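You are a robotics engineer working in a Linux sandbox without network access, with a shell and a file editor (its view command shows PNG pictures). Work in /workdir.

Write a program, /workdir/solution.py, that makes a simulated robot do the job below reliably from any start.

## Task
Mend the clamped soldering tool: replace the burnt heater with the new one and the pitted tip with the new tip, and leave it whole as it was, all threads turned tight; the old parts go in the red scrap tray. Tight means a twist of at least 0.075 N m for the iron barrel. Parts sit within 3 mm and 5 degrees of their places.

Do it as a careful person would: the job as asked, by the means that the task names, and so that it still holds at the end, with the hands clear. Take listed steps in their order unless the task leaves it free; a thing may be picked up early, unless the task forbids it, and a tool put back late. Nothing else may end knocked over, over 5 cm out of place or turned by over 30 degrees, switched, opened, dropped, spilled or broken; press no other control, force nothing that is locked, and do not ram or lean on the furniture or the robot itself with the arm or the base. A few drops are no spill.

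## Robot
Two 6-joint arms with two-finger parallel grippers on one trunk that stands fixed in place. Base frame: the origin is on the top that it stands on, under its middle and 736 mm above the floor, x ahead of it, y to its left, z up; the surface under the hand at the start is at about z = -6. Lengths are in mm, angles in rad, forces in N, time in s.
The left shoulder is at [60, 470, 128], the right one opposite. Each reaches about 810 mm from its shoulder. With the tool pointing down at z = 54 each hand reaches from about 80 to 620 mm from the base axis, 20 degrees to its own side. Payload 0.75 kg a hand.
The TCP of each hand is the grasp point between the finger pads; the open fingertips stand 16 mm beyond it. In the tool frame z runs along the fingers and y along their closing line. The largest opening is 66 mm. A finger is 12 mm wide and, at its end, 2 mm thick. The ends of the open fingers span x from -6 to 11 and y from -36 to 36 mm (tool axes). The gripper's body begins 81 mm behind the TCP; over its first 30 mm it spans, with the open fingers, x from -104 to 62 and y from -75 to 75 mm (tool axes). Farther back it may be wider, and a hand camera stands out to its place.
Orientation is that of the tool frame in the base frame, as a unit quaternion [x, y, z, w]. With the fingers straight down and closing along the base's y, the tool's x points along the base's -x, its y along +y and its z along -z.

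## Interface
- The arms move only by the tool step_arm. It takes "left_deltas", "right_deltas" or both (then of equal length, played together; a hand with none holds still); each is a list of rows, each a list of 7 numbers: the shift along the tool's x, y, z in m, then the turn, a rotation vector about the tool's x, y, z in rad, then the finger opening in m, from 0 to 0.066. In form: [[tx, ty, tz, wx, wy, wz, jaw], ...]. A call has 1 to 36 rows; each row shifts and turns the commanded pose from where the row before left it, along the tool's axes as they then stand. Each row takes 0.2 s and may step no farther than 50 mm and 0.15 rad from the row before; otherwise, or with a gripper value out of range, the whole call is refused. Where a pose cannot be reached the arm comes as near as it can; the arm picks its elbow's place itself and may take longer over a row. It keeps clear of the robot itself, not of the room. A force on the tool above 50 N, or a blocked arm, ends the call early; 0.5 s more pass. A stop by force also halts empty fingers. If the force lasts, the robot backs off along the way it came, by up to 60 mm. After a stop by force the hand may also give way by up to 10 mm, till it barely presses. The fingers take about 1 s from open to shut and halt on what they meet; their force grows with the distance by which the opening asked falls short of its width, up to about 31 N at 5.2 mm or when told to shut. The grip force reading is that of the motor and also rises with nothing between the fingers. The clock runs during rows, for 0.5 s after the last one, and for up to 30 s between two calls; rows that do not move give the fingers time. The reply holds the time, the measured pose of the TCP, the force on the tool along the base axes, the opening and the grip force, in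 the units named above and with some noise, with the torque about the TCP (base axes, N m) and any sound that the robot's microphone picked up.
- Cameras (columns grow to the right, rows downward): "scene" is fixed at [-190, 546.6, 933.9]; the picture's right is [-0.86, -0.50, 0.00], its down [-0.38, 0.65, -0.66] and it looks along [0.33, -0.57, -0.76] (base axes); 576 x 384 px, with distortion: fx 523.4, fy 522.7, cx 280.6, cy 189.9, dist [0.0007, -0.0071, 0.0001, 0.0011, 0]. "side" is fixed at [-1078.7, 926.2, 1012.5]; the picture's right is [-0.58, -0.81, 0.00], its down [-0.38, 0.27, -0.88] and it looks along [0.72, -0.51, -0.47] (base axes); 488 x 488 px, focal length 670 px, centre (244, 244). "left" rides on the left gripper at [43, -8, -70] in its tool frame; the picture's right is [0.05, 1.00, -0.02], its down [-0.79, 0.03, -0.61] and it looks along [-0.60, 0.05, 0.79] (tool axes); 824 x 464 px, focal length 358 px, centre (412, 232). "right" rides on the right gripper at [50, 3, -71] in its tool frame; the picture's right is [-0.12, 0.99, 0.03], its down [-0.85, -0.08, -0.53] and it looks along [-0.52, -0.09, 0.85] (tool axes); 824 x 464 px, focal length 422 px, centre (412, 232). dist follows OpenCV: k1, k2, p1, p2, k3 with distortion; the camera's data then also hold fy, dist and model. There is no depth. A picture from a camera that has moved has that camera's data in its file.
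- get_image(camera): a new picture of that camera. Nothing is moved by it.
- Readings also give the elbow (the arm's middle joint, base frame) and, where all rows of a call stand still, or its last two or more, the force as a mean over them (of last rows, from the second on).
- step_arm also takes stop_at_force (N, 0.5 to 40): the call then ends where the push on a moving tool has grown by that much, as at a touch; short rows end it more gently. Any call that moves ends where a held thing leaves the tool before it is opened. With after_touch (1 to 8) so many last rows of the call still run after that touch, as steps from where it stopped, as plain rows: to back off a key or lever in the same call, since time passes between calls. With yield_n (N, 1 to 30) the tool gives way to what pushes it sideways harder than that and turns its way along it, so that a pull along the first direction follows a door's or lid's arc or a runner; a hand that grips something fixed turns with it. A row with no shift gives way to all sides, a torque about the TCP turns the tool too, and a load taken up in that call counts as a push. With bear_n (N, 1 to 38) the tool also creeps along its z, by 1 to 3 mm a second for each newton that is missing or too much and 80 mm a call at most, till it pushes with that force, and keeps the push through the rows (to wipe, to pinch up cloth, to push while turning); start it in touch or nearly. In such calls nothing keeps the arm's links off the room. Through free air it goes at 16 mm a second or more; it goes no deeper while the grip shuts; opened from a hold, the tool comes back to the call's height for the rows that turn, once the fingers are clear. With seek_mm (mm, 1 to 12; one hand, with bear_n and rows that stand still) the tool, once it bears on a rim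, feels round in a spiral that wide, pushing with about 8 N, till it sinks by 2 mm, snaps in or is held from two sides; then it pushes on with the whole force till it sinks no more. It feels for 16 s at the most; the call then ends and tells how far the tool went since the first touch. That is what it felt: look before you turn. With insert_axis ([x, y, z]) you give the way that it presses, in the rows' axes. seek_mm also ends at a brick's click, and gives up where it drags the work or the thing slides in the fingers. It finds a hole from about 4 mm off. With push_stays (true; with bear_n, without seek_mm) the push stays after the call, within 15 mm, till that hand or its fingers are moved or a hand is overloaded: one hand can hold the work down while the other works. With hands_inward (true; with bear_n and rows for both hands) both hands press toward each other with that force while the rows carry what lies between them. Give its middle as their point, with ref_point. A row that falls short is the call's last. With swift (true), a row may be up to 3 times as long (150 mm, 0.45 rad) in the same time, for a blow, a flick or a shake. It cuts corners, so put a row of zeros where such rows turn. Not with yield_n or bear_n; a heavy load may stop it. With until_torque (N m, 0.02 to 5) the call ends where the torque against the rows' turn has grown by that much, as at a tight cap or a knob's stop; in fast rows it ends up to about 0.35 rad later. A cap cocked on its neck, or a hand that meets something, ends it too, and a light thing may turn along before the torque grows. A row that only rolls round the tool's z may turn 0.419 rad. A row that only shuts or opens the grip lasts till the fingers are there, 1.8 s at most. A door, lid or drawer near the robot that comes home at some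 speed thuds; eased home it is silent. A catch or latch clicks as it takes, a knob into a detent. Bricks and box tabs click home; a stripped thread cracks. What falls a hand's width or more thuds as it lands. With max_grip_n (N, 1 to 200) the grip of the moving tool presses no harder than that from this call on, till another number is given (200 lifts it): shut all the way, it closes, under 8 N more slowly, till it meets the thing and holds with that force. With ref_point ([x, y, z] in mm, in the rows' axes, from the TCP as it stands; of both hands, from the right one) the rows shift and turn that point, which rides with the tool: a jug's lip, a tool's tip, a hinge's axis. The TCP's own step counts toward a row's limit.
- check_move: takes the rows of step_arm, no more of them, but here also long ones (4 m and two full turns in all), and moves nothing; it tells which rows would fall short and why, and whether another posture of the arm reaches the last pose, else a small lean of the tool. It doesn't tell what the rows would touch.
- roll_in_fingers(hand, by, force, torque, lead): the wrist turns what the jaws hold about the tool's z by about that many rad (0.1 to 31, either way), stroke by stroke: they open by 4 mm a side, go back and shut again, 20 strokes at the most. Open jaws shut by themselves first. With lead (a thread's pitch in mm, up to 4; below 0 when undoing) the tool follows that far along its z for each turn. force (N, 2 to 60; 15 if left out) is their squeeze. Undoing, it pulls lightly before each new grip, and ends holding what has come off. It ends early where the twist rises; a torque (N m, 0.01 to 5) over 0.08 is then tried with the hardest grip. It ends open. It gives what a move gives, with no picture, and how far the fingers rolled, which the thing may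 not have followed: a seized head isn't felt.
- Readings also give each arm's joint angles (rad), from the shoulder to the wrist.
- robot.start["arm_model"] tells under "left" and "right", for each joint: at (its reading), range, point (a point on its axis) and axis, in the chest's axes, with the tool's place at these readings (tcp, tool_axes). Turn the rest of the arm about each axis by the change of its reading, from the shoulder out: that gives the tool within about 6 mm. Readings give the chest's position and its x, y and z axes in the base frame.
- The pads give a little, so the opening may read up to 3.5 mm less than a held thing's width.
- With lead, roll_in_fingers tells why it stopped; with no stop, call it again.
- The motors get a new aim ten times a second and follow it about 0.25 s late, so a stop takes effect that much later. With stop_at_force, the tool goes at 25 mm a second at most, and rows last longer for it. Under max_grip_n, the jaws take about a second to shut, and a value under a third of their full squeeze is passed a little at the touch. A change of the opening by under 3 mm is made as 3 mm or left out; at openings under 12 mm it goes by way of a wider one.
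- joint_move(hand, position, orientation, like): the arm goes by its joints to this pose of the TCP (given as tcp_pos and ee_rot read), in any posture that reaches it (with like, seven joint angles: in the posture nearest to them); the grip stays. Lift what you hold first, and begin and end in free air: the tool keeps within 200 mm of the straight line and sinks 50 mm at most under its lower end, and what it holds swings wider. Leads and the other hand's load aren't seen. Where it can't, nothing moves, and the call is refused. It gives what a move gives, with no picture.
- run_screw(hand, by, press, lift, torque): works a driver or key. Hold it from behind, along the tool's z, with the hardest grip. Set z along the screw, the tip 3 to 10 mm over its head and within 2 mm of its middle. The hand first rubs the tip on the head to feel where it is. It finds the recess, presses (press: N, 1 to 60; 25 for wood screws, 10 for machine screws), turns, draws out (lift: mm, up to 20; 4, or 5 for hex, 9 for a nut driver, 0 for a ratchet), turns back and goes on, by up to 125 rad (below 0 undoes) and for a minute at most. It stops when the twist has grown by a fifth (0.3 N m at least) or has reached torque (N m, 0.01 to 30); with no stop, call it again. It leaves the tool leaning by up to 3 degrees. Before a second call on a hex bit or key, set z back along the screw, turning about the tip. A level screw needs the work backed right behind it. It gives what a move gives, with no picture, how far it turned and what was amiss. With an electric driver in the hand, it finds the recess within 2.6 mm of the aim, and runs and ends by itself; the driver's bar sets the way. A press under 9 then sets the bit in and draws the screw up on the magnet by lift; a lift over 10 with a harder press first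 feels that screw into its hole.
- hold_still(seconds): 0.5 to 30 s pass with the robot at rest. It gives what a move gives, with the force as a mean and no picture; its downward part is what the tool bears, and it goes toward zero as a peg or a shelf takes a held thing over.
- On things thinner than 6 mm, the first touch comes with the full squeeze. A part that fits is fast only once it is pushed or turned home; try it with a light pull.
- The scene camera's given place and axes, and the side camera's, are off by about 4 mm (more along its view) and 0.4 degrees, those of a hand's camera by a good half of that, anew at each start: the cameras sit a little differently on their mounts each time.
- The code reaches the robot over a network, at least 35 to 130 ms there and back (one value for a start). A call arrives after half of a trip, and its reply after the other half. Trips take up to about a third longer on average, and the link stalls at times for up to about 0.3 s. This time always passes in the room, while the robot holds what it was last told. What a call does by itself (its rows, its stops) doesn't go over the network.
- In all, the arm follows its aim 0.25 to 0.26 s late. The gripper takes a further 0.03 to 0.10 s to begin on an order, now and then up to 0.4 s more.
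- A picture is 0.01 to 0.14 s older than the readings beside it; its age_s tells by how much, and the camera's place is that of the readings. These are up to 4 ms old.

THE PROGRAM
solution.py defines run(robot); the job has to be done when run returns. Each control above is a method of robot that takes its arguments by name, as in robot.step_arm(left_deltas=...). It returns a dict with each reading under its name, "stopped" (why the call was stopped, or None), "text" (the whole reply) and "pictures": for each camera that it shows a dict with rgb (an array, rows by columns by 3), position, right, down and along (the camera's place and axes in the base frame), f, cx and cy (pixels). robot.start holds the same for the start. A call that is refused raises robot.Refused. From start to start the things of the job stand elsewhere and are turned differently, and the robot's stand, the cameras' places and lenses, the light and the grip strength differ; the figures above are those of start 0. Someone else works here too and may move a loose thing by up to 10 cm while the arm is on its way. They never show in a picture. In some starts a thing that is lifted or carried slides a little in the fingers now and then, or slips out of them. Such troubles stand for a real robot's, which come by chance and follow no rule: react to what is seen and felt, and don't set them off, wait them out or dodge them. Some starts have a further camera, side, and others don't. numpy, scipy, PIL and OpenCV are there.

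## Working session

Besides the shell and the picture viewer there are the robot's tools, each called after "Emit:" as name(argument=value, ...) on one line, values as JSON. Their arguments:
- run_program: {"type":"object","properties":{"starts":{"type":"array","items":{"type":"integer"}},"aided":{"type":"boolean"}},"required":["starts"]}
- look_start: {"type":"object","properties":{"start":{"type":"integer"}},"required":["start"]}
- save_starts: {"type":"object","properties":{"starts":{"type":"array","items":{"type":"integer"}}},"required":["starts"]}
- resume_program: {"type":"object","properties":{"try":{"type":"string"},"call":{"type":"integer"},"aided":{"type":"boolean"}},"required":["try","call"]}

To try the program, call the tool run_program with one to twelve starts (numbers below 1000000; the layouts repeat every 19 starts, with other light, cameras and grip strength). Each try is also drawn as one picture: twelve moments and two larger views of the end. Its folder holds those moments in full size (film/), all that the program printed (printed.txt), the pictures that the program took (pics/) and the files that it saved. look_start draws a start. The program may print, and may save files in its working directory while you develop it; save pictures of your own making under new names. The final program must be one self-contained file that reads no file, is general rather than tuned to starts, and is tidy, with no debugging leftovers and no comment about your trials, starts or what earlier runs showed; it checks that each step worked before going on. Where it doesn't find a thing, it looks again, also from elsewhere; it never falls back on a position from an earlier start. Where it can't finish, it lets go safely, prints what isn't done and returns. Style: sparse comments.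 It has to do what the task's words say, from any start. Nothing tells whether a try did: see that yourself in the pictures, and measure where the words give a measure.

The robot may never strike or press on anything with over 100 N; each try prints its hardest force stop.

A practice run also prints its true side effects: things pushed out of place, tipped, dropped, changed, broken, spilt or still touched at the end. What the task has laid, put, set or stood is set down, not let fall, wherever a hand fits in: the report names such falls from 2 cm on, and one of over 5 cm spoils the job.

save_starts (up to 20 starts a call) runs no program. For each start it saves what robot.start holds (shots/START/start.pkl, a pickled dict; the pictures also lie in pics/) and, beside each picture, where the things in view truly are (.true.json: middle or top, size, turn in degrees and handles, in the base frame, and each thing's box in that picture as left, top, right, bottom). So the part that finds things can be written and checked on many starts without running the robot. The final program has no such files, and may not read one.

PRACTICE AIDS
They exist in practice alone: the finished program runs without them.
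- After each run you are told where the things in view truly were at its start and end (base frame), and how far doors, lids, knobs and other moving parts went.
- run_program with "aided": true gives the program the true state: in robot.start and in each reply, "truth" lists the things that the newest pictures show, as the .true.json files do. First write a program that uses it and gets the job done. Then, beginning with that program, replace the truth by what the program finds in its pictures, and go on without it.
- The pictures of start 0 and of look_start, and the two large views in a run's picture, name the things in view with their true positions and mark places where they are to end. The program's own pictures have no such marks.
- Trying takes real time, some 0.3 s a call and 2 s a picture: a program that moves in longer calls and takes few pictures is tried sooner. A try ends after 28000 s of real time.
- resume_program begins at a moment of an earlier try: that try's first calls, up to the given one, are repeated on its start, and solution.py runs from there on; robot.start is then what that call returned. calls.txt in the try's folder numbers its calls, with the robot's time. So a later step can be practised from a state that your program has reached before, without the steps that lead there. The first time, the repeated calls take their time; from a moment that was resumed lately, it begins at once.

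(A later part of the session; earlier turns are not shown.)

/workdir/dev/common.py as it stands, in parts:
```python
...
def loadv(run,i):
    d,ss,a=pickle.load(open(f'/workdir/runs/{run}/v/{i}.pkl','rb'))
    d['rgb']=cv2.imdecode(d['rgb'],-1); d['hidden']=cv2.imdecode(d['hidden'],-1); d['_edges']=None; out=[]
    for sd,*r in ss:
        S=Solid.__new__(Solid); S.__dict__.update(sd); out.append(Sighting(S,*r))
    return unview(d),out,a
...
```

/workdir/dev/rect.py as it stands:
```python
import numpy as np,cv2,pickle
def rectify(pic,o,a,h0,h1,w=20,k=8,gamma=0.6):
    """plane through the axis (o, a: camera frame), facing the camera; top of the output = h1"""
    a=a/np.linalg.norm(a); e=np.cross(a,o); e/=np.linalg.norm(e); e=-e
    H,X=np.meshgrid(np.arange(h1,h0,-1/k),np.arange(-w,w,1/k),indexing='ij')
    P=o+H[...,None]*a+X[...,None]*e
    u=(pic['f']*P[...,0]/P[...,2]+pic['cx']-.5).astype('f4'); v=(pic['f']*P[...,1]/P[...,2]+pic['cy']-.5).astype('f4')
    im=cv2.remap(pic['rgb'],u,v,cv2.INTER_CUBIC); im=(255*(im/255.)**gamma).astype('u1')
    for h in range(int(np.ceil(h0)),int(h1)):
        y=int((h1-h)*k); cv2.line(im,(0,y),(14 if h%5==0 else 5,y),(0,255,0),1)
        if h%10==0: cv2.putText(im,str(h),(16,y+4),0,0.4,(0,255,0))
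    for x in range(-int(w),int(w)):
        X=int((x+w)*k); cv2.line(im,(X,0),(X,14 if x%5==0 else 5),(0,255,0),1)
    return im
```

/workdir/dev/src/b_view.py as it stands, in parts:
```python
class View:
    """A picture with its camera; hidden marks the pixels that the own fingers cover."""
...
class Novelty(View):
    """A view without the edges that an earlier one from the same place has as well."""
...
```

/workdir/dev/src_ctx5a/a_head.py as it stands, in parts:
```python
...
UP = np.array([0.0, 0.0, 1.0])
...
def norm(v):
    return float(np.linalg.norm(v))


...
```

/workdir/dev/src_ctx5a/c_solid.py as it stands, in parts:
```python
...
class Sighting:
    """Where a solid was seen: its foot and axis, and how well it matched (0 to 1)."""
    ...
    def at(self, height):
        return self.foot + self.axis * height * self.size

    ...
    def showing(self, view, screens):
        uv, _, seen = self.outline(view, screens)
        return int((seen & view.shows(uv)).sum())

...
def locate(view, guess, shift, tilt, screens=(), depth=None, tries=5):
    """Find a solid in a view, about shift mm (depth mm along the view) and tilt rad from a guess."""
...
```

```bash
cd /workdir/dev && cat src/f_arm.py src/g_room.py
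```

```text
PINCH = np.array([1.5, 0.0, 6.0])
FINGERTIPS = np.array([0.0, 0.0, 13.0])
PLAIN = 70  # mm of outline by which a thing can be told from its background


class Arm:
    """One arm, steered by its joints so that their friction can be made up for."""

    FRICTION = np.array([0.0028, 0.0175, 0.0062, 0.0035, 0.0065, 0.003])
    STIFFNESS = np.array([155, 125, 300, 62, 105, 12.6]) * 1000
    JUMP = np.array([0.0015, 0.006, 0.004, 0.004, 0.0045, 0.004])

    def __init__(self, robot, name, world):
        self.robot, self.name, self.world = robot, name, world
        start = robot.start
        self.chain = Chain(start["arm_model"][name], np.array(start["chest position"]))
        self.base = level(self.chain.points[0])
        world.put(name + " joints", np.zeros(6), np.radians([1.0, 0.8, 0.8, 2.5, 1.8, 2.5]))
        world.put(name + " shift", [0, 0, -2.0], 2.5)
        self.read(start)
        self.aim = self.chain.pose(self.q)
        self.jaw, self.load, self.width, self.mount_match = 66.0, None, 0.0, 0.0
        self.backdrops = {}
        self.slack, self.friction, self.way = np.zeros(6), self.FRICTION.copy(), np.zeros(6)
        camera = View(start["pictures"][name])
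        position, tool = self.aim
        self.told_mount = self.mount = (camera.place - position) @ tool, camera.axes @ tool

    def read(self, reply):
        self.reply = reply
        self.opening = reply[self.name + "_opening"]
        self.wrench = np.r_[reply[self.name + "_ft_force"], reply[self.name + "_ft_torque"]]
        self.q = self.chain.solve(np.array(reply[self.name + "_tcp_pos"]),
                                  Rotation.from_quat(reply[self.name + "_ee_rot"]).as_matrix(),
                                  np.array(reply[self.name + "_joint angles"])[Chain.JOINTS])[0]

    def pose(self, q=None):
        """Where the tool truly is, as far as is known."""
        position, tool = self.chain.pose((self.q if q is None else q) + self.world[self.name + " joints"])
        return position + self.world[self.name + " shift"], tool

    def solve(self, position, tool, q=None):
        offsets = self.world[self.name + " joints"]
        q, miss = self.chain.solve(position - self.world[self.name + " shift"], tool,
                                   (self.q if q is None else q) + offsets,
                                   (self.chain.limits + (0.06, -0.06)).T + offsets)
        return q - offsets, miss

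    def step(self, rows, **options):
        before, self.backdrops = self.q, {}
        self.read(self.robot.step_arm(**{self.name + "_deltas": np.array(rows).tolist()}, **options))
        travel = np.abs(self.q - before)
        self.world.blur(self.name + " joints", np.minimum(travel, 0.002) + 0.004 * travel)
        self.world.blur(self.name + " shift", 0.1 + min(2.5 * norm(travel), 1.5))
        stopped = self.reply["stopped"] or "out of reach" in self.reply["text"]
        if stopped:
            self.aim, self.slack, self.way = self.chain.pose(self.q), np.zeros(6), np.zeros(6)
        if self.load and self.opening < 0.6 * self.width:
            raise Slipped(f"the {self.load.name} slips from the fingers")
        return stopped

    def command(self, aims, rest=1, **options):
        """Send the motors through these joint angles, one row each."""
        rows, poses = [], []
        position, tool = self.aim
        for q in aims:
            goal, axes = self.chain.pose(q)
            shift, spin = goal - position, turn_vector(tool.T @ axes)
            parts = int(max(norm(shift) / 49, norm(spin) / 0.148)) + 1
            for _ in range(parts):
                rows.append([*(shift @ tool / 1000 / parts), *(spin / parts), self.jaw / 1000])
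                tool = tool @ turn(spin / parts)
            position = goal
        rows += [[0.0] * 6 + [self.jaw / 1000]] * rest
        if len(aims):
            self.aim = position, axes
        return any(self.step(rows[i:i + 36], **options) for i in range(0, len(rows), 36))

    def follow(self, path, learn=True, lift=0.0, **options):
        """Go through joint angles, with each aim ahead of its joint by that joint's friction."""
        way, last, aims = np.zeros(6), self.q, []
        turned, load = self.q.copy(), self.chain.jacobian(self.q)[2] * lift / self.STIFFNESS
        for q in path:
            now = np.where(np.abs(q - last) > 2e-4, np.sign(q - last), way)
            turned = np.where(now != way, last, turned)
            way, last = now, np.where(np.abs(q - last) > 2e-4, q, last)
            aims.append(q + np.clip(self.slack + way * self.friction + load, -0.108, 0.108))
        stopped = self.command(aims, **options)
        if learn and not stopped:
            self.adapt(path[-1], way, (self.q - turned) * way > 0.002, 0.25)
        return stopped

    def adapt(self, goal, way, moved, rate):
        """Learn sag and friction from how far the joints that moved fell short."""
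        short, reversed_ = (goal - self.q) * moved, moved & (way == -self.way)
        self.friction = np.clip(self.friction + rate * short * way * reversed_,
                                0.3 * self.FRICTION, 2.5 * self.FRICTION)
        self.slack += short * np.where(reversed_, 0.6 - rate, 0.55)
        self.way = np.where(moved, way, self.way)

    def line(self, position, tool, pace):
        start, axes = self.pose()
        spin = turn_vector(tool @ axes.T)
        count = int(max(norm(position - start), 200 * norm(spin)) / pace) + 1
        path = [self.q]
        for t in np.arange(1, count + 1) / count:
            path.append(self.solve(start + t * (position - start), turn(t * spin) @ axes, path[-1])[0])
        return path[1:]

    def move(self, position, tool, pace=25.0, **options):
        """Go along a line; begin it anew if it was cut short by anything but a touch."""
        if self.follow(self.line(position, tool, pace), **options):
            if not any(word in str(self.reply["stopped"]) for word in ("force", "blocked")):
                self.follow(self.line(position, tool, pace), **options)

    def settle(self, position, tool, within=(0.8, 1.5, 0.015), point=np.zeros(3), above=0.0, tries=8):
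        """Nudge single joints until a point of the tool is within (sideways, upward, turned) of its goal.

        Up is along the shoulder's arc, so that sink() can then cover the last way, above.
        """
        arc = self.chain.jacobian(self.q, point)[:3, 1]
        arc, shear = arc / arc[2], np.eye(6)
        shear[:2, 2] = -arc[:2]
        weights = shear / np.array([within[0], within[0], within[1], within[2], within[2], 4 * within[2]])[:, None]
        urge = np.zeros(6)
        for attempt in range(tries + 1):
            now, axes = self.pose()
            error = weights @ np.r_[position + arc * above - now - axes @ point, turn_vector(tool @ axes.T)]
            worst = max(norm(error[:2]), abs(error[2]), norm(error[3:]))
            if worst < 1 or attempt == tries:
                note("settle", self.name, attempt, np.linalg.solve(weights @ np.linalg.inv(shear), error) * [1, 1, 1, 57, 57, 57])  # dev
                return worst < 1
            jacobian = weights @ self.chain.jacobian(self.q, point)
            choices = []
            for used in itertools.product((False, True), repeat=6):
                used, step = np.array(used), np.zeros(6)
                if used.any():
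                    step[used] = np.linalg.lstsq(jacobian[:, used], error, rcond=None)[0]
                    jump = np.sign(step) * np.maximum(np.abs(step), self.JUMP)
                    scatter = jacobian[:, used] * 0.5 * self.JUMP[used]
                    choices.append((norm(error - jacobian @ jump) ** 2 + norm(scatter) ** 2, step, jump))
            _, step, jump = min(choices, key=lambda choice: choice[0])
            way, before = np.sign(step), self.q
            urge = np.where(urge * way > 0, urge, 0)
            self.command([before + step + self.slack + way * self.friction + urge])
            moved = (self.q - before) * way > 0.0012
            self.adapt(before + (step + jump) / 2 + urge, way, moved, 0.35)
            urge = np.where(moved, 0, 1.3 * urge + 0.5 * way * self.JUMP)

    def sink(self, depth):
        """Go down by the shoulder alone, while friction keeps the other joints still; tells how far it went."""
        height, count = self.pose()[0][2], int(abs(depth) / 2) + 1
        step = -np.eye(6)[1] * depth / self.chain.jacobian(self.q)[2, 1] / count
        self.follow([self.q + step * (i + 1) for i in range(count)], learn=False)
        note("sink", depth, height - self.pose()[0][2], self.wrench)  # dev
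        return height - self.pose()[0][2]

    def drive(self, position, tool, most, step=5.0):
        """Go straight up or down in short steps, with up to most newtons where something resists."""
        way, force = np.sign(position[2] - self.pose()[0][2]), 0.0
        while force <= most:
            left = way * (position[2] - self.pose()[0][2])
            if left < 1.5:
                return True
            self.move(position - UP * way * (left - min(left + 1, 3.0 if force else step)), tool, 2.5,
                      learn=False, lift=way * force)
            gained = left - way * (position[2] - self.pose()[0][2])
            note("drive", force, gained, self.pose()[0] - position, self.wrench, self.opening)  # dev
            if way < 0 and "snap" in str(self.reply.get("heard")):
                return True
            force = force + 4 if gained < 1.2 else 0.0 if gained > 5 else force
        return False

    def touch_down(self, depth):
        """Go down by up to depth until the hand is halted, and the force tells that friction is not the cause."""
        (position, tool), free = self.pose(), max(self.wrench[2], 3.0)
        for most in (0, 4, 8):
            if self.drive(position - UP * depth, tool, most, 3) or self.wrench[2] > free + 5:
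                break

    def relax(self):
        self.command([self.q + self.slack])

    def roll(self, angle, pace=0.4, **options):
        """Turn about the tool's z by the last joint alone."""
        count = int(abs(angle) / pace) + 1
        self.aim = self.aim[0], self.aim[1] @ turn(UP * angle)
        return self.step([[0.0] * 5 + [angle / count, self.jaw / 1000]] * count, **options)

    def grip(self, jaw, **options):
        self.jaw = float(jaw)
        self.command([], rest=2, **options)

    def release(self, jaw):
        self.load = None
        self.relax()
        self.grip(jaw)

    def held_point(self, height):
        position, tool = self.pose()
        return (self.load.at(height) - position) @ tool

    def slant(self):
        """The tool's tilt with which the load stands upright."""
        x, _, z = self.load.guess().axis @ self.pose()[1]
        return float(np.arctan2(-x, -z))

    def upright(self, tool):
        """The tool axes near these with which the load stands upright."""
        return swing(tool @ (self.load.guess().axis @ self.pose()[1]), UP) @ tool

    def look(self, other=None):
        picture = self.robot.get_image(camera=self.name)["pictures"][self.name]
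        view = View(picture)
        tool = Rotation.from_matrix(view.axes.T @ self.told_mount[1]).as_matrix()
        self.q = self.chain.solve(view.place - tool @ self.told_mount[0], tool, self.q)[0]
        self.world.blur(self.name + " shift", 0.3)
        view.place, view.axes = self.camera()
        finger_mask(view, *self.pose(), self.opening)
        if other:
            position, tool = other.pose()
            finger_mask(view, position, tool, other.opening, [np.sign((view.place - position) @ tool[:, 1])])
        return view

    def look_past_load(self):
        view = self.look()
        if self.load:
            uv = np.clip(self.load.guess().outline(view, swell=2.0)[0], -9999, 9999).astype(np.int32)
            cv2.fillConvexPoly(view.hidden, cv2.convexHull(uv), 1)
        return view

    def camera(self):
        position, tool = self.pose()
        return position + tool @ self.mount[0], self.mount[1] @ tool.T

    def calibrate(self):
        pictures, openings = [], []
        for jaw in (30, 66):
            self.grip(jaw)
            pictures.append(self.robot.get_image(camera=self.name)["pictures"][self.name])
            openings.append(self.opening)
        *mount, match = fit_mount(pictures, openings, *self.told_mount)
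        if match > self.mount_match:
            self.mount, self.mount_match = mount, match

    def sight(self, thing, view=None, screens=(), least=0.45):
        """Find a thing near where it is expected, and learn from where it shows."""
        world, view = self.world, view or self.look()
        guess, screens = thing.guess(), [screen.guess() for screen in screens]
        if guess.showing(view, screens) < 15:
            return False

        def in_camera():
            (place, axes), now = self.camera(), thing.guess()
            return np.r_[axes @ (now.at(thing.solid.middle) - place) / now.size, axes @ now.axis]

        spread, far = world.spread(in_camera), norm(in_camera()[:3])
        shift, tilt = 1.2 * spread[:3].max() + 1.0, 1.2 * spread[3:].max() + 0.01
        edges = Novelty(view, self.backdrops[thing]) if thing in self.backdrops else view
        seen = locate(edges, guess, shift, tilt, screens, max(shift, 0.04 * far))
        if seen.match < 0.62 and guess.showing(view, screens) > PLAIN:
            wider = locate(edges, guess, shift + 4, tilt + (0.1 if thing.holder else 0.03), screens, shift + 0.06 * far)
            seen = wider if wider.match > max(seen.match + 0.1, 0.55) else seen
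        showing = seen.showing(view, screens)
        note("sight", self.name, thing.name, round(seen.match, 2), showing, seen.at(thing.solid.middle) - thing.at(thing.solid.middle), np.degrees(seen.axis[:2]), spread[:3], world.size, view=view, seen=[seen])  # dev
        if seen.match < least or showing < 25:
            return False
        middle, axis = view.axes @ (seen.at(thing.solid.middle) - view.place) / seen.size, view.axes @ seen.axis
        across = unit(np.cross(middle, axis))
        frame = np.array([across, np.cross(across, unit(middle)), unit(middle)])

        def misfit():
            now = in_camera()
            return np.r_[frame @ (now[:3] - middle), np.array([across, np.cross(axis, across)]) @ (now[3:] - axis)]

        slender = far / np.ptp(thing.solid.sides[:, 1])
        floor = [0.05 + 0.0007 * far, 0.1 + 0.0012 * far, 0.005 * far * slender, 0.0015 * slender, 0.012 * slender]
        noise = np.diag(np.square(floor)) + 4 * seen.cov
        for _ in range(12):
            if world.surprise(misfit, noise) < 16:
                break
            note("surprise", world.surprise(misfit, noise))  # dev
            if showing < PLAIN or seen.match < 0.55:
                return False
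            if thing.holder is not self:
                world.blur(self.name + " shift", 1.5)
                world.blur(self.name + " joints", 0.005)
            if thing.grip:
                thing.blur(2.0, 0.04)
        world.learn(misfit, noise)
        view.place, view.axes = self.camera()
        return True


def beads(a, b, radius):
    """Balls (x, y, z, radius) in a row from a to b."""
    points = np.linspace(a, b, int(1.5 * norm(np.subtract(b, a)) / max(radius, 8)) + 2)
    return np.column_stack([points, np.full(len(points), radius)])


def hand_balls(position, tool, jaw):
    balls = [(46, 0, -78, 24), (-78, 0, -96, 28), (-35, 0, -110, 30), (0, 0, -125, 42), (0, 0, -195, 45)]
    for side in (-1, 1):
        balls += [(0, side * 54, -96, 24), (0, side * (jaw / 2 + 14), -50, 24), (0, side * (jaw / 2 + 6), -18, 13),
                  (2, side * jaw / 2, 6, 7)]
    balls = np.array(balls, float)
    return np.column_stack([position + balls[:, :3] @ tool.T, balls[:, 3]])


def gap(balls, others):
    return float((np.linalg.norm(balls[:, None, :3] - others[:, :3], axis=2) - balls[:, 3:] - others[:, 3]).min())


MAST = np.vstack([beads((0, 0, 0), (0, 0, 85), 52), beads((-8, 0, 135), (-156, 36, 589), 24)])


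def grid(place, reach, step):
    ticks = np.arange(-reach, reach + 1e-6, step)
    return place + np.stack([*np.meshgrid(ticks, ticks, indexing="ij"), np.zeros((len(ticks),) * 2)], -1)


def vivid(rgb):
    """Whether a colour is a strong one from red to yellow."""
    hue, strength, light = np.moveaxis(cv2.cvtColor(rgb.astype(np.float32), cv2.COLOR_RGB2HSV), -1, 0)
    return ((hue + 25) % 360 < 110) & (strength > 0.4) & (light > 30)


Kind = namedtuple("Kind", "name redness length width top")
TRAY = Kind("scrap tray", (0.62, 2.0), 148, 118, 4)
BLOCK = Kind("spares block", (0.1, 0.65), 122, 69, 21)
Patch = namedtuple("Patch", "match middle along")


class Chart:
    """A level of the room seen from above, put together from views."""

    def __init__(self, views, place, reach, step):
        self.points, self.step = grid(place, reach, step), step
        self.rgb, best = np.zeros(self.points.shape, np.float32), np.full(self.points.shape[:2], 5.0)
        self.rough = np.zeros(best.shape)
        for view in views:
            uv = view.project(self.points)
            free = np.pad(1 - view.hidden[1:-1, 1:-1], 1)
            margin = view.lookup(cv2.distanceTransform(free, cv2.DIST_L2, 3), uv)
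            rgb, better = view.lookup(cv2.blur(view.smooth, (3, 3)), uv), margin > best
            rough = cv2.morphologyEx(np.log(rgb.mean(2) + 8), cv2.MORPH_GRADIENT, np.ones((3, 3)))
            self.rgb[better], self.rough[better] = rgb[better], rough[better]
            best = np.maximum(best, margin)
        self.seen = best > 5

    def patch(self, kind, near, reach):
        """The oblong near a place that is most like this kind of thing, as far as it is seen."""
        tint = -np.diff(np.log(self.rgb + 8))
        lit = tint[self.rgb.mean(2) > 40].reshape(-1, 2)
        if len(lit) < 100:
            return Patch(0.0, near, heading(0))
        red, yellow = np.moveaxis(tint - np.median(lit[lit.sum(1) <= np.percentile(lit.sum(1), 40)], 0), -1, 0)
        warmth = (red + yellow) * self.seen * (red > kind.redness[0]) * (red < kind.redness[1]) * (yellow < 0.95)
        away = np.linalg.norm((self.points - near)[..., :2], axis=2) / reach
        offsets, found = grid(np.zeros(3), 120, self.step), []

        def total(image, kernel):
            return cv2.filter2D(image.astype(np.float32), -1, kernel.astype(np.float32), borderType=cv2.BORDER_CONSTANT)

        for angle in np.arange(24) * np.pi / 24:
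            beyond = np.maximum(np.abs(offsets @ heading(angle)) - kind.length / 2,
                                np.abs(offsets @ heading(angle + np.pi / 2)) - kind.width / 2)
            inside, ring = beyond < 0, np.abs(beyond - 18) < 6
            seen = total(self.seen, inside)
            doubt = 0.2 * (1 - total(self.seen, ring) / ring.sum()) + 0.1 * away + (away > 1)
            for least in (0.35, 0.5, 0.65):
                match = (total(warmth > least, 2.0 * inside - 3.0 * ring) - seen) / (seen + 0.3 * inside.sum())
                match += 0.3 * least - doubt
                best = np.unravel_index(match.argmax(), match.shape)
                found.append(Patch(float(match[best]), self.points[best], heading(angle)))
        return max(found, key=lambda patch: patch.match)

    def clearings(self, start, end):
        """How far each point is from anything but bare table (as it looks between two places),
        and balls along the faces of light things that may stand tall on it."""
        shade, way = np.log(self.rgb + 8), level(end - start)
        plain = self.seen & ~vivid(self.rgb)
        along, aside = ((self.points - start) @ axis for axis in (unit(way), np.cross(UP, unit(way))))
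        sample = plain & (along > 150) & (along < norm(way) - 70) & (np.abs(aside) < 100)
        odd = cv2.blur(shade, (2, 2)) - np.median(shade[sample], 0)
        bare = plain & (np.ptp(odd, axis=2) < 0.14) & (np.abs(odd.mean(2)) < 0.5)
        bare &= self.rough < 0.07 + 3 * np.median(self.rough[sample])
        bare = cv2.morphologyEx(bare.astype(np.uint8), cv2.MORPH_OPEN, np.ones((7, 7)))
        room, depth = (cv2.distanceTransform(mask, cv2.DIST_L2, 5) * self.step for mask in (bare, 1 - bare))
        light = cv2.blur((plain & (odd.mean(2) > 0) & (bare == 0)).astype(np.float32), (15, 15)) > 0.45
        tall = (light & (depth > 25) & (depth < 125))[::7, ::7]
        points, depth = self.points[::7, ::7][tall], depth[::7, ::7][tall]
        return room, np.column_stack([points + np.outer(2.8 * (depth - 25), UP), np.full(len(points), 20.0)])
```

```bash
cd /workdir/dev && cat src/m_bench.py; cat lg.sh; ls ../ ; ls ../runs 2>/dev/null | tail -8
```

```text
class Bench:
    """The two arms and what they know of the room."""

    def __init__(self, robot):
        self.world = World()
        self.robot = robot  # dev
        self.world.put("size", 0.95, 0.06)
        self.arms = [Arm(robot, name, self.world) for name in ("left", "right")]
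        self.iron = Thing(self.world, "iron", WHOLE)
        self.barrel = Thing(self.world, "barrel", Solid(BARREL), 19)
        self.old_heater = Thing(self.world, "burnt heater", HEATER, 36, 11)
        self.old_tip = Thing(self.world, "pitted tip", Solid(TIP), 62, 28)
        self.heater = Thing(self.world, "new heater", HEATER, 45, 11)
        self.tip = Thing(self.world, "new tip", Solid(TIP), 74, 18)
        self.stack, self.standing, self.lying, self.lost = [self.iron], [], [], None
        self.block = self.tray = None
        self.charts, self.rooms, self.slopes = {}, {}, {}

    @property
    def table(self):
        return self.iron.at(-SHOULDER_HEIGHT)[2]

    def by_reach(self, place):
        return sorted(self.arms, key=lambda arm: norm(level(place) - arm.base))

    def nearest(self, place):
        return self.by_reach(place)[0]

    def other(self, arm):
        return self.arms[arm is self.arms[0]]

    def facing(self, arm):
        return bearing(self.iron.at(0) - arm.base)

    def home(self, arm, toward=None):
        way = level(self.iron.at(0) if toward is None else toward) - arm.base
        arm.move(arm.base + unit(way) * min(250.0, norm(way) - 180) + UP * 320, lean(bearing(way), 0.3), 35)

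    def obstacles(self, arm, but=()):
        balls = [MAST, beads(arm.base, arm.base + UP * 150, 75), beads(self.iron.at(-150), self.iron.at(-100), 70)]
        if self.block and self.tip not in self.standing + self.lying + self.stack:
            balls.append(beads(*(self.block.middle + UP * 35 + self.block.along * by for by in (-25, 25)), 40))
        for thing in self.stack + self.standing:
            if thing not in but:
                balls.append(beads(thing.at(thing.low), thing.at(thing.high), thing.solid.radii.max()))
        return np.vstack(balls)

    def cost(self, arm, position, tool, obstacles, jaw):
        """Zero for a pose that is in easy reach and leaves the hand room."""
        q, miss = arm.solve(position, tool, arm.solve(position, lean(bearing(position - arm.base), 0.3))[0])
        hand = hand_balls(position, tool, jaw)
        room = gap(hand, np.vstack([obstacles, beads(*arm.chain.links(q)[2][1:3], 35)]))
        doubt = np.clip(20 - gap(hand, self.slopes[arm]), 0, 40) if len(self.slopes.get(arm, ())) else 0
        return 10 * miss + 100 * max(0.45 - abs(q[4]), 0) + doubt + max(25 - room, 0) + 2 * max(8 - room, 0)

    def choose(self, arm, poses, obstacles, jaw=30):
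        """The best of these poses, each given as (extra cost, position, tool)."""
        best = min(poses, key=lambda pose: pose[0] + self.cost(arm, *pose[1:], obstacles, jaw))
        note("choose", arm.name, best[0], self.cost(arm, *best[1:], obstacles, jaw), best[1], best[2][:, 2])  # dev
        return best[1:]

    def stance(self, arm, place, tilt, but=(), jaw=30, side=0.0):
        azimuth = bearing(place - arm.base)
        poses = [(8 * abs(by - side), place, lean(azimuth + by, tilt)) for by in np.arange(-7, 8) * 0.2]
        return self.choose(arm, poses, self.obstacles(arm, but), jaw)[1]

    def observe(self, eye, things):
        """Take one picture and sight all these things in it, the plainest first; gives those that were found."""
        worker, found = self.other(eye), []
        view = eye.look(worker if norm(worker.pose()[0] - things[0].at(0)) < 180 else None)
        screens = {thing: [other for other in things if other is not thing] for thing in things}
        things = sorted(things, key=lambda thing: -thing.guess().showing(view, [s.guess() for s in screens[thing]]))
        for least in (0.58, 0.42):
            found += [thing for thing in things if thing not in found and eye.sight(thing, view, screens[thing], least)]
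        return found

    def travel(self, arm, position, tool):
        """Move a hand, over the top if the straight way is not clear."""
        obstacles, (start, axes), top = self.obstacles(arm), arm.pose(), self.iron.at(130)[2]
        rooms = [gap(hand_balls(*arm.pose(q), arm.jaw), obstacles) for q in [arm.q] + arm.line(position, tool, 15)]
        if min(rooms) < min(15, rooms[0], rooms[-1]) - 3:
            arm.move(level(start) + UP * max(start[2], top), axes)
            self.home(arm)
            arm.move(level(position) + UP * max(position[2], top), tool)
        arm.move(position, tool)

    def look_round(self, arm, place, side=0.0):
        """Pictures of a place from three sides, and from about 200 mm if there is room."""
        azimuth, arm.jaw, views = bearing(place - arm.base), 66.0, []
        for wish in (side - 0.6, side + 0.6, side):
            tools = [(10 * abs(by - wish) - 20 * tilt, lean(azimuth + by, tilt))
                     for by in np.arange(-6, 7) * 0.2 for tilt in (0.0, -0.15, -0.3)]
            poses = [(cost + 0.4 * back, place - tool @ (-101 - back, 0, 76 + back), tool)
                     for cost, tool in tools for back in (0, 70, 140)]
            self.travel(arm, *self.choose(arm, poses, self.obstacles(arm), arm.jaw))
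            views.append(arm.look())
        return views

    def find_iron(self):
        for arm in self.arms:
            position, tool = arm.pose()
            arm.move(level(position) + UP * max(position[2], 350), tool)
        for ahead in (60, 200, -60, 130):
            found = []
            for arm in self.arms:
                self.home(arm, (self.arms[0].base + self.arms[1].base) / 2 + (ahead, 0, 0))
            for arm in self.arms:
                arm.calibrate()
                view = arm.look()
                feet = grid(arm.base + UP * 0.92 * SHOULDER_HEIGHT, 630, 3).reshape(-1, 3)
                middles = feet[view.lookup(vivid(view.smooth), view.project(feet - UP * 20), False)] + UP * WHOLE.middle
                found.append(search(view, WHOLE, middles, view.uprights(0.07), self.world.size, 5, 0.03, 15))
            best = max(found, key=lambda seen: seen.match)
            note("iron", [(s.match, s.foot) for s in found], [arm.mount_match for arm in self.arms])  # dev
            self.iron.put(best.foot, 20, 0.002)
            if min(best.match, *(arm.mount_match for arm in self.arms)) > 0.5:
                if all([arm.sight(self.iron) for arm in self.arms]):
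                    break
        else:
            raise Trouble("the iron is not to be seen")
        for arm in self.arms:
            for azimuth in self.facing(arm) + np.array([-0.35, 0.35]):
                arm.move(self.iron.at(115) - heading(azimuth) * 75, lean(azimuth, 0.4))
                arm.sight(self.iron)
            self.home(arm)
            arm.sight(self.iron)

    def take_stock(self):
        self.find_iron()
        self.block, self.tray = self.find_patch(BLOCK, False), self.find_patch(TRAY, False)

    def scan(self, arm, farther=0):
        """Chart the table round an arm."""
        views = []
        for by in (-0.6, 0, 0.6, 1.2):
            azimuth = self.facing(arm) + by * np.sign(arm.base[1])
            for reach in (200, 300) if arm.load else (175 + farther,):
                arm.move(arm.base + heading(azimuth) * reach + UP * 350, lean(azimuth, farther / 400 - 0.12), 35)
                views.append(arm.look_past_load())
                note("sweep", arm.name, self.table, view=views[-1])  # dev
        self.charts[arm] = Chart(views, arm.base + UP * (self.table + 10), 600, 3)
        if not arm.load:
            self.rooms[arm], self.slopes[arm] = self.charts[arm].clearings(arm.base, self.iron.at(0))
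        self.home(arm)

    def find_patch(self, kind, afresh):
        for farther in (0, 60, -20):
            for arm in self.arms:
                if afresh or arm not in self.charts:
                    self.scan(arm, farther)
            best = max((chart.patch(kind, self.iron.at(0), 520) for chart in self.charts.values()),
                       key=lambda patch: patch.match)
            note("patches", kind.name, best)  # dev
            if best.match > 0.42:
                return best
            afresh = True
        raise Trouble(f"the {kind.name} is not to be seen")

    def find(self, thing, views, place, reach, upright=True, others=()):
        """Find a thing that stands or lies on a surface near a place, by what the views agree on."""
        size, screens, solid = self.world.size, [other.guess() for other in others], thing.solid
        middles = grid(place, reach, 1.5 if upright else 2).reshape(-1, 3)
        for screen in screens:
            middles = middles[np.linalg.norm((middles - screen.at(screen.solid.middle))[:, :2], axis=1) > 18 * upright]
        middles = middles + UP * size * (solid.middle - solid.lowest if upright else 0.8 * solid.radii.max())
        found, (ends, shift, tilt, tries) = [], (0.0, 3, 0.02, 6) if upright else (0.7, 6, 0.1, 14)
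        for view in views:
            axes = view.uprights(0.04) if upright else [heading(angle) for angle in np.arange(72) * np.pi / 36]
            seen = search(view, solid, middles, axes, size, 2, 0.02, 2 * shift, screens, tries, ends)
            matches = sorted(locate(other, seen, shift, tilt, screens, tries=2).rating(other, screens, ends)
                             for other in views)
            found.append((np.mean(matches[-2:]) + 0.2 * matches[0], seen))
            note("find", upright, thing.name, np.array(matches), seen.at(solid.middle), seen.axis, view=view, seen=[seen])  # dev
        merit, seen = max(found, key=lambda entry: entry[0])
        self.forget(thing)
        if merit > 0.55:
            axis = UP if upright else unit(level(seen.axis))
            thing.put(seen.at(thing.pivot) - axis * thing.pivot * size, 4, tilt / 2, axis)
            (self.standing if upright else self.lying).append(thing)
        return thing in self.standing + self.lying

    def forget(self, thing):
        for things in (self.stack, self.standing, self.lying):
            if thing in things:
                things.remove(thing)

    def find_spares(self, parts, attempt):
        """Find the spares on their block; gives the arm that is to take the first of them."""
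        block = self.block = self.find_patch(BLOCK, attempt > 0)
        arm, top = self.nearest(block.middle), level(block.middle) + UP * (self.table + BLOCK.top * self.world.size)
        views, found = self.look_round(arm, top + UP * 15, 0.2 * attempt), []
        for part in parts:
            if self.find(part, views, top, 80, True, found):
                found.append(part)
        return arm, parts[0] in found

    def free_spot(self, arm):
        """Bare table in easy reach, away from the work."""
        chart, room = self.charts[arm], self.rooms[arm]
        for thing in self.standing:
            room = np.minimum(room, np.linalg.norm((chart.points - thing.at(0))[..., :2], axis=2) - 30)
        reach = np.linalg.norm((chart.points - arm.base)[..., :2], axis=2)
        detour = np.linalg.norm((chart.points - arm.base - 260 * heading(self.facing(arm)))[..., :2], axis=2)
        merit = np.minimum(room, 90) - 0.12 * detour - np.maximum(abs(reach - 290) - 85, 0)
        best = np.unravel_index(merit.argmax(), merit.shape)
        note("spot", chart.points[best], room[best])  # dev
        if room[best] < 35:
            raise Trouble("there is no room to stand the barrel")
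        return level(chart.points[best]) + UP * self.table


#!/bin/bash
# lg.sh run [from] [to] [grep]
awk -v a=${2:-0} -v b=${3:-99999} '{n=substr($1,2)+0; if(n>=a&&n<=b)print}' /workdir/runs/$1/log.txt | grep -v "stops so far" | grep -E "${4:-.}" | tr -s ' ' | sed 's/\[ /[/g; s/ \]/]/g' | cut -c1-${W:-170}
__pycache__
dev
pics
runs
shots
solution.py
start0
033_start88
033_start89
034_start77
034_start78
034_start83
034_start84
034_start85
034_start89
```

```bash
cd /workdir/dev && grep -n STEP ../runs/034_start84/log.txt | cut -c1-100; W=150 ./lg.sh 034_start84 0 9999 "STEP|offset|fitted|sink" | awk '/fitting the new heater/{f=1} f' | awk '/fitting the new tip/{print; exit} {print}'
```

```text
137:#164 210s STEP taking off the barrel 
179:#210 280s STEP scrapping the pitted tip 
218:#255 346s STEP scrapping the burnt heater 
295:#320 423s STEP fitting the new heater 
622:#583 700s STEP fitting the new tip 
750:#718 876s STEP screwing on the barrel 
#320 423s STEP fitting the new heater 
#354 470s offset [-26.96 28.86 95.5] [-0.12 -0.25] [2, 3] 
#358 473s offset [-1.12 -0.18 84.44] [-0.01 -0.26] [3, 2] 
#365 479s offset [-0.36 0.89 77.83] [0.09 -1.56] [3, 2] 
#366 482s sink 9.453 12.043 [-1.7 7. -2.2 -0.15 -0.09 -0.04] 
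#369 482s offset [0.31 -1.48 66.02] [0.54 -2.76] [2, 2] 
#379 493s offset [1.15 -1.42 46.12] [-0.35 -0.17] [2, 3] 
#397 515s offset [1.45 -2.5 80.97] [0.26 -0.37] [2, 2] 
#402 519s offset [0.62 1.04 76.38] [0.72 -1.42] [3, 2] 
#413 528s offset [-0.48 -0.31 76.3] [1.24 -0.94] [3, 2] 
#418 532s offset [1.16 0.37 76.18] [0.14 -1.63] [2, 2] 
#419 535s sink 7.704 9.747 [-1.6 5.4 -3.2 -0.16 -0.07 -0.01] 
#422 535s offset [1.43 -1.57 66.92] [0.78 -2.39] [2, 2] 
#430 543s offset [1.3 -1.05 47.21] [-0.24 0.28] [2, 2] 
#449 567s offset [-0.27 1.05 84.03] [0.45 -0.57] [3, 2] 
#460 576s offset [-0. 0.24 77.03] [1.56 -1.34] [3, 2] 
#465 580s offset [0.61 -0.18 78.59] [-0.25 -1.69] [3, 2] 
#476 589s offset [0.83 -0.89 78.69] [0.99 -0.59] [2, 2] 
#481 597s sink 9.748 7.07 [-0.6 2.3 0.2 0.06 -0.01 0.02] 
#482 598s sink 2.68 1.197 [-1.1 2.8 0.5 0.13 0.01 0.06] 
#485 598s offset [2.01 -2.31 69.91] [0.79 -1.94] [2, 2] 
#497 612s offset [1.34 -1.22 46.54] [-0.51 0.49] [2, 2] 
#516 636s offset [-8.74 38.95 94.16] [-0.03 -0.43] [2, 3] 
#520 640s offset [0.83 -1.3 82.77] [0.7 -1.1] [3, 2] 
#529 647s offset [2.26 0.67 76.85] [0.58 -1.72] [3, 2] 
#540 657s offset [1.81 1.1 76.87] [0.93 -1.97] [3, 2] 
#551 666s offset [2.16 1.38 77.35] [1.12 -2.18] [3, 2] 
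#560 673s offset [1.85 1.47 78.98] [-0.23 -0.18] [3, 2] 
#561 677s sink 10.497 10.406 [-1.3 1.5 3.7 0.27 0.05 0.04] 
#564 677s offset [2.37 -0.62 68.77] [0.11 -1.43] [3, 2] 
#574 688s offset [1.28 -1.39 46.82] [0.51 0.28] [3, 2] 
#581 695s fitted 0.029 [0.22 -0.21] [2, 3] 
#583 700s STEP fitting the new tip 
```

```bash
cd /workdir/dev && W=150 ./lg.sh 034_start84 354 380 "sight|offset|surprise|swung"; cat sv.py | head -30
```

```text
#354 470s sight left new heater 0.76 155 [-0.58 0.15 0.78] [-0.31 -0.23] [6.66 7.01 5.45] 1.002 [v183]
#354 470s sight left iron 0.77 80 [-0.59 0.91 1.17] [0.07 -0.15] [0.49 1.93 3.47] 1.002 [v184]
#354 470s sight left new tip 0.86 70 [-0.28 0.31 0.25] [-0.36 0.] [0.12 0.28 0.9] 1.002 [v185]
#354 470s offset [-26.96 28.86 95.5] [-0.12 -0.25] [2, 3] 
#356 473s sight left new tip 0.88 70 [-0.26 0.29 0.24] [-0.26 0.04] [0.22 0.55 0.98] 1.002 [v186]
#357 473s sight right new heater 0.8 190 [-0.13 -0.45 0.18] [-0.59 -0.84] [0.34 0.47 1.28] 1.002 [v187]
#357 473s sight right iron 0.58 175 [-0.72 -1.41 0.73] [-0.2 0.09] [0.23 0.5 1.14] 1.002 [v188]
#357 473s sight right new tip 0.64 38 [-3.69 -5.97 0.59] [0.4 -0.31] [2.74 3.13 2.] 1.002 [v189]
#358 473s sight left new heater 0.81 73 [-2.57 2.03 2.08] [-0.46 -0.24] [1.37 0.79 1.05] 1.002 [v190]
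#358 473s sight left new tip 0.88 70 [0.05 -0.04 0.01] [-0.23 -0.05] [0.12 0.27 0.85] 1.002 [v191]
#358 473s offset [-1.12 -0.18 84.44] [-0.01 -0.26] [3, 2] 
#363 479s sight left new tip 0.83 70 [-0.18 0.21 0.17] [-0.4 -1.06] [0.22 0.54 0.95] 1.002 [v192]
#364 479s sight right new heater 0.8 190 [0.01 -0.09 0.07] [-0.53 -0.78] [0.34 0.43 1.1] 1.002 [v193]
#364 479s sight right iron 0.59 175 [-0.77 -1.52 0.84] [-0.23 -0.17] [0.21 0.47 1.01] 1.002 [v194]
#364 479s sight right new tip 0.74 40 [-3.14 -6.53 -0.16] [0.53 -1.56] [1.69 2.17 2.09] 1.002 [v195]
#365 479s sight left new heater 0.8 89 [-1.84 1.51 4.11] [-0.47 -0.36] [1.48 0.84 1.05] 1.002 [v196]
#365 479s sight left new tip 0.83 70 [-0.07 0.08 0.06] [-0.2 -1.26] [0.12 0.27 0.84] 1.002 [v197]
#365 479s offset [-0.36 0.89 77.83] [0.09 -1.56] [3, 2] 
#367 482s sight left new tip 0.86 60 [-0.08 0.08 0.06] [0.11 -2.62] [0.22 0.54 0.94] 1.002 [v198]
#368 482s sight right iron 0.6 175 [-0.66 -1.32 0.81] [-0.15 -0.05] [0.34 0.53 1.] 1.002 [v199]
#368 482s sight right new heater 0.76 143 [0.41 0.13 -0.23] [-0.33 -1.4] [0.21 0.38 0.97] 1.002 [v200]
#368 482s sight right new tip 0.27 75 [2.66 -4.01 0.36] [1.45 -3.52] [0.92 1.27 1.37] 1.002 [v201]
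#368 482s sight right new tip 0.27 75 [2.66 -4.01 0.36] [1.45 -3.52] [0.92 1.27 1.37] 1.002 [v202]
#369 482s sight left new heater 0.76 106 [-0.27 -0.37 0.6] [-0.96 -0.74] [0.89 1.16 1.13] 1.002 [v203]
#369 482s sight left new tip 0.84 70 [-0.14 0.15 0.11] [0.26 -2.48] [0.12 0.28 0.87] 1.002 [v204]
#369 482s offset [0.31 -1.48 66.02] [0.54 -2.76] [2, 2] 
#377 493s sight left new tip 0.85 70 [-0.99 1.06 0.71] [-0.58 0.17] [0.22 0.54 0.97] 1.002 [v205]
#378 493s sight right iron 0.63 175 [-0.61 -1.05 0.65] [-0.06 0.11] [0.33 0.54 0.99] 1.002 [v206]
#378 493s sight right new heater 0.69 128 [0.82 -0.67 0.16] [1.02 -1.9] [0.2 0.39 0.96] 1.002 [v207]
#378 493s sight right new tip 0.34 61 [3.39 -2.48 8.65] [2.82 -1.74] [1.82 3.07 2.21] 1.002 [v208]
#378 493s sight right new tip 0.34 61 [3.39 -2.48 8.65] [2.82 -1.74] [1.82 3.07 2.21] 1.002 [v209]
#379 493s sight left new heater 0.79 113 [0.73 0.01 -0.13] [0.87 -1.16] [1.9 3.18 1.87] 1.002 [v210]
#379 493s sight left new tip 0.85 70 [-0.77 0.8 0.7] [-0.55 -0.03] [0.12 0.29 0.9] 1.002 [v211]
#379 493s sight left iron 0.7 27 [-0.52 0.47 0.35] [0.38 0.26] [0.36 0.96 1.54] 1.002 [v212]
#379 493s offset [1.15 -1.42 46.12] [-0.35 -0.17] [2, 3] 
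from common import *
# sv.py run [WxH] idx...   (idx with f: full picture)
run=sys.argv[1]; size=(330,480); ims=[]
for a in sys.argv[2:]:
    if 'start' in a: run=a; continue
    if 'x' in a: size=tuple(map(int,a.split('x'))); continue
    v,ss,t=loadv(run,a.rstrip('fn'))
    im=draw(v,[] if 'n' in a else ss,k=1,pad=2000) if 'f' in a else draw(v,ss,size=size,pad=40)
    cv2.putText(im,a,(3,14),0,.5,(255,255,0)); ims.append(im)
sheet(ims)
```

```bash
cd /workdir/dev && python3 sv.py 034_start84 300x420 195 195n 201 201n 208n || rm m0.png
```

```text
(no output)
```

View /workdir/dev/m0.png

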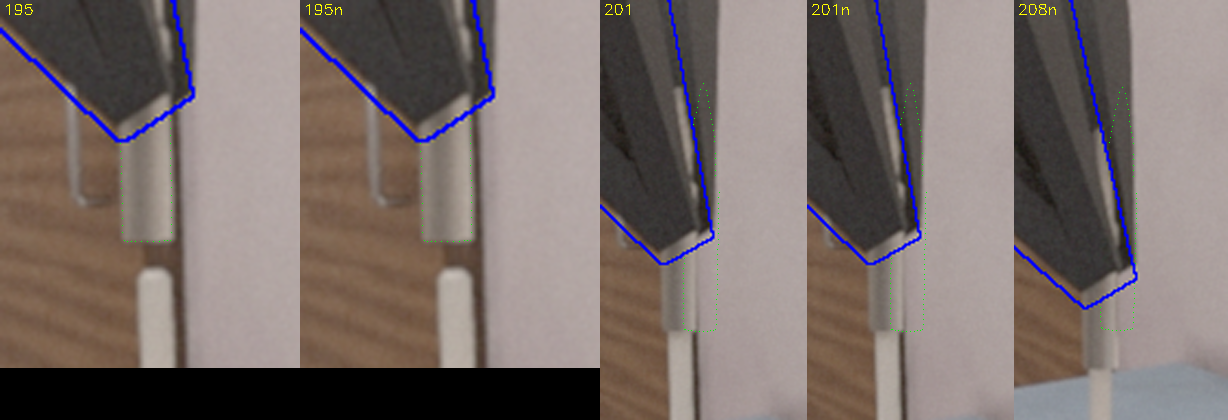

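```bash
cd /workdir/dev && cat common.py | head -60; cat devlib.py | head -80; ls ../runs/034_start84 | head; ls ../runs/034_start84/pics | sed -n 100,125p | tr '\n' ' '; sed -n 345,356p ../runs/034_start84/calls.txt | cut -c1-100
```

```text
import pickle,glob,time,sys,os
D=os.path.dirname(os.path.abspath(__file__))
exec(''.join(open(f).read() for f in sorted(glob.glob(D+'/src/[a-y]_*.py'))))
from PIL import Image
from rect import rectify
np.set_printoptions(precision=2,suppress=True,linewidth=200)
def mount(o,p,n):
    R=Rotation.from_quat(o[n+'_ee_rot']).as_matrix(); return R.T@(p['position']-o[n+'_tcp_pos']), np.array([p['right'],p['down'],p['along']])@R
def draw(v,sights,k=2,pad=25,gamma=.6,size=None):
    im=(255*(v.rgb/255)**gamma).astype('u1'); e=cv2.morphologyEx(v.hidden,cv2.MORPH_GRADIENT,np.ones((2,2),'u1')); im[e>0]=(0,0,255)
    U=[]
    for s in sights:
        uv,n,ok=s.outline(v,[t for t in sights if t is not s]); U.append(uv[ok&v.shows(uv)])
    A=np.vstack(U) if U else np.zeros((0,2))
    if not len(A): A=np.array([[0,0],[800,460.]])
    a=np.maximum(A.min(0)-pad,0).astype(int); b=np.minimum((A.max(0)+pad).astype(int),im.shape[1::-1])
    if size: k=min(size[0]/(b-a)[0],size[1]/(b-a)[1])
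    im=cv2.resize(im[a[1]:b[1],a[0]:b[0]],None,fx=k,fy=k,interpolation=cv2.INTER_CUBIC)
    for u,c in zip(U,[(0,255,0),(255,0,255),(0,255,255),(255,0,0)]):
        for p in ((u-a+.5)*k).astype(int):
            if 0<=p[1]<im.shape[0] and 0<=p[0]<im.shape[1]: im[p[1],p[0]]=c
    return np.ascontiguousarray(im[::-1,::-1])
def sheet(ims,path='m0.png',W=1700):
    x=y=h=0; pos=[]
    for i in ims:
        if x+i.shape[1]>W: x=0;y+=h;h=0
        pos.append((x,y)); x+=i.shape[1]; h=max(h,i.shape[0])
    S=Image.new('RGB',(min(W,sum(i.shape[1] for i in ims)),y+h))
    for i,p in zip(ims,pos): S.paste(Image.fromarray(i),p)
    S.save(os.path.join(D,path))
def unview(d):
    v=View.__new__(View); v.__dict__.update(d); v.smooth=cv2.GaussianBlur(v.rgb.astype(np.float32),(0,0),0.6); return v
def tune_profile(items,profile,free,iters=4,low=-np.inf,high=np.inf,reach=1.5):
    """items: [view, foot, axis, size]; free: list of lists of (vertex, column) that move together"""
    profile=[list(p) for p in profile]
    for it in range(iters):
        S=Solid(profile,low,high); H=np.eye(len(free))*1.; g=np.zeros(len(free)); ms=[]
        pr=np.array(profile,float)
        W=np.zeros((len(S.sides)+len(S.rims),len(pr)))
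        for i,(r,h,_,_) in enumerate(S.sides):
            k=np.searchsorted(pr[:,1],h)-1; t=(h-pr[k,1])/(pr[k+1,1]-pr[k,1]); W[i,k]=1-t; W[i,k+1]=t
        for i,(r,h,_) in enumerate(S.rims): W[len(S.sides)+i,np.argmin(abs(pr[:,0]-r)+abs(pr[:,1]-h))]=1
        for item in items:
            v,foot,axis,size=item[:4]; g0=Sighting(S,foot,axis,size); basis=np.array([[1.,0,0],[0,1,0]])
            ol=lambda v,x,full=True:g0.moved(x,basis).outline(v,() if full else None)
            sd=np.array([3,3,3,.03,.03]); x,_,m=fit_edges([v],ol,np.zeros(5),sd,(1.4,1,.8)); f=g0.moved(x,basis); item[1:3]=f.foot,f.axis; ms.append(m)
            uv,n,ok=ol(v,x); ok&=v.shows(uv); off,cl=v.nearest_edges(uv,n,reach); w=ok*cl/(1+(off/reach)**2)**2
            Jp=np.column_stack([((ol(v,x+e,False)[0]-uv)*n).sum(1)/e.max() for e in np.diag(sd*1e-3)])
            P=S.contour(v.place,f.foot,f.axis,size)[0]; rad=P-f.foot; rad=unit(rad-np.outer(rad@f.axis,f.axis))
            d=[((v.project(P+.01*size*rad)-uv)*n).sum(1)*100,((v.project(P+.01*size*f.axis)-uv)*n).sum(1)*100]
            Jm=np.column_stack([sum(W[:,k]*d[c] for k,c in grp) for grp in free])
            A=Jp.T@(Jp*w[:,None])+np.diag(sd**-2.); B=Jp.T@(Jm*w[:,None]); K=np.linalg.solve(A,B)
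            H+=Jm.T@(Jm*w[:,None])-B.T@K; g+=Jm.T@(w*off)-K.T@(Jp.T@(w*off))
        dz=np.linalg.solve(H,g)
        for grp,z in zip(free,dz):
            for k,c in grp: profile[k][c]+=z
        print('%.3f'%np.mean(ms),[(round(float(r),2),round(float(h),2),s) for r,h,s in profile] if it==iters-1 else '')
    return profile
def note(*a,**k): pass
def loadv(run,i):
import pickle as _pk, time as _time, os as _os
np.set_printoptions(precision=2, suppress=True, linewidth=220)
_DEV = {'n': 0, 'calls': 0, 't': 0.0, 'on': False}
def note(*a, view=None, seen=()):
    if not _DEV['on']: return
    tag = ''
    if view is not None:
        _DEV['n'] += 1; tag = ' [v%d]' % _DEV['n']; _os.makedirs('v', exist_ok=True)
        d = {k: v for k, v in view.__dict__.items() if k not in ('smooth', '_edges', 'rgb', 'hidden')}
        d['rgb'] = cv2.imencode('.png', view.rgb)[1]; d['hidden'] = cv2.imencode('.png', view.hidden)[1]
        _pk.dump((d, [(s.solid.__dict__, s.foot, s.axis, s.size, s.match) for s in seen if s is not None], [str(x) for x in a]), open('v/%d.pkl' % _DEV['n'], 'wb'))
    with open('log.txt', 'a') as f:
        print('#%d %.0fs' % (_DEV['calls'], _DEV['t']), *[round(float(x), 3) if isinstance(x, (float, np.floating)) else x for x in a], tag, file=f)
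class Spy:
    def __init__(s, robot):
        s._r = robot; s.start = robot.start; s.Refused = robot.Refused; s.truth = {}; s.arms = {}; _DEV['on'] = True; s._take(robot.start); _pk.dump(robot.start, open('start.pkl', 'wb'))
    def _take(s, o):
        for t in o.get('truth') or []:
            if 'centre' in t: s.truth[t['name']] = t
    def __getattr__(s, k):
        def f(**kw):
            o = getattr(s._r, k)(**kw); _DEV['calls'] += 1; _DEV['t'] = o.get('time_s', _DEV['t']); s._take(o)
            extra = [l for l in o['text'].split('\n') if not l.startswith(('left_', 'right_', 'chest', 'time_s', 'taken', 'left joints allow', 'right joints allow', 'every row', 'stops so far'))]
            if extra or o['stopped']: note('  >>', k, o['stopped'], extra)
            if k != 'get_image':
                with open('calls.pkl', 'ab') as fh:
                    _pk.dump((_DEV['calls'], k, kw, {a: b for a, b in o.items() if a not in ('pictures', 'truth')}, {n: a.aim for n, a in s.arms.items()}), fh)
            return o
        return f
    def tell(s, *names):
        note('truth', *['%s %d,%d,%d t%s y%d|' % (n.replace('iron ', '').replace('red scrap ', ''), *t['centre'][:2], t['foot_top_z'][0], t.get('tilt'), t.get('yaw') or 0) for n, t in s.truth.items() if any(m in n for m in names) and 'foot_top_z' in t and 'leaf' not in n and 'plug' not in n]) if s.truth else None


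calls.pkl
calls.txt
film
film.png
log.txt
pics
printed.txt
solution.py
start.pkl
v
162_right.png 163_left.json 163_left.png 166_left.json 166_left.png 167_right.json 167_right.png 168_left.json 168_left.png 169_right.json 169_right.png 171_left.json 171_left.png 172_right.json 172_right.png 173_left.json 173_left.png 180_left.json 180_left.png 190_left.json 190_left.png 194_right.json 194_right.png 196_right.json 196_right.png 198_right.json 345 460.4 s step_arm
346 460.5 s get_image
347 463.1 s step_arm
348 465.8 s step_arm
349 465.9 s get_image
350 466.6 s get_image
351 469.5 s step_arm
352 469.6 s get_image
353 469.9 s get_image
354 470.9 s get_image
355 473.2 s step_arm
356 473.5 s get_image
```

```bash
cd /workdir/dev && cat > t84.py <<'E'
from common import *
run='034_start84'
for i,delta,sp in ((201,(2.66,-4.01,.36),1.37),(208,(3.39,-2.48,8.65),3.07)):
    v,ss,t=loadv(run,str(i)); s=ss[0]
    old=View.__new__(View); old.__dict__.update(vars(v)); old.rgb=np.array(Image.open(f'../runs/{run}/pics/350_right.png').convert('RGB')); old.smooth=cv2.GaussianBlur(old.rgb.astype(np.float32),(0,0),.6); old._edges=None; old.hidden=v.hidden*0
    v._edges=None
    g=Sighting(s.solid,s.at(s.solid.middle)-np.array(delta)-UP*s.solid.middle*s.size,UP,s.size)
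    far=norm(g.foot-v.place)
    for name,e in (('plain',v),('novel',Novelty(v,old))):
        for tries in (5,12):
            r=locate(e,g,1.2*sp+1,.03,(),max(1.2*sp+1,.04*far),tries)
            print(i,name,tries,round(r.match,2),r.showing(v,()),r.at(s.solid.middle)-g.at(s.solid.middle),far)
E
python3 t84.py
```

```text
Traceback (most recent call last):
  File "/workdir/dev/t84.py", line 5, in <module>
    old=View.__new__(View); old.__dict__.update(vars(v)); old.rgb=np.array(Image.open(f'../runs/{run}/pics/350_right.png').convert('RGB')); old.smooth=cv2.GaussianBlur(old.rgb.astype(np.float32),(0,0),.6); old._edges=None; old.hidden=v.hidden*0
                                                                           ~~~~~~~~~~^^^^^^^^^^^^^^^^^^^^^^^^^^^^^^^^^^^^^
FileNotFoundError: [Errno 2] No such file or directory: '../runs/034_start84/pics/350_right.png'
```

```bash
cd /workdir/dev && ls ../runs/034_start84/pics | grep png | awk -F_ '$1>340 && $1<360' | tr '\n' ' '; ls ../runs/034_start84/pics | grep png | tail -3; sed -n 60,70p common.py; df -h /workdir | tail -1
```

```text
341_left.png 348_left.png 349_right.png 350_left.png 357_left.png 358_right.png 707_right.png
708_left.png
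770_right.png
def loadv(run,i):
    d,ss,a=pickle.load(open(f'/workdir/runs/{run}/v/{i}.pkl','rb'))
    d['rgb']=cv2.imdecode(d['rgb'],-1); d['hidden']=cv2.imdecode(d['hidden'],-1); d['_edges']=None; out=[]
    for sd,*r in ss:
        S=Solid.__new__(Solid); S.__dict__.update(sd); out.append(Sighting(S,*r))
    return unview(d),out,a
def calls(run):
    out=[]
    with open(f'/workdir/runs/{run}/calls.pkl','rb') as f:
        while True:
            try: out.append(pickle.load(f))
/dev/vda        252G   16G   66G  20% /
```

```bash
cd /workdir/dev && cat > t84.py <<'E'
from common import *
run='034_start84'
fs=sorted(glob.glob(f'../runs/{run}/pics/*_right.png'))
v,ss,t=loadv(run,'201')
for f in fs:
    n=int(os.path.basename(f)[:3])
    if 350<n<410: print(n,np.abs(np.array(Image.open(f).convert('RGB')).astype(int)-v.rgb).mean().round(1),end=' | ')
E
python3 t84.py
```

```text
358 21.7 | 391 6.0 | 392 9.8 | 395 8.6 | 399 7.4 | 406 6.8 | 
```

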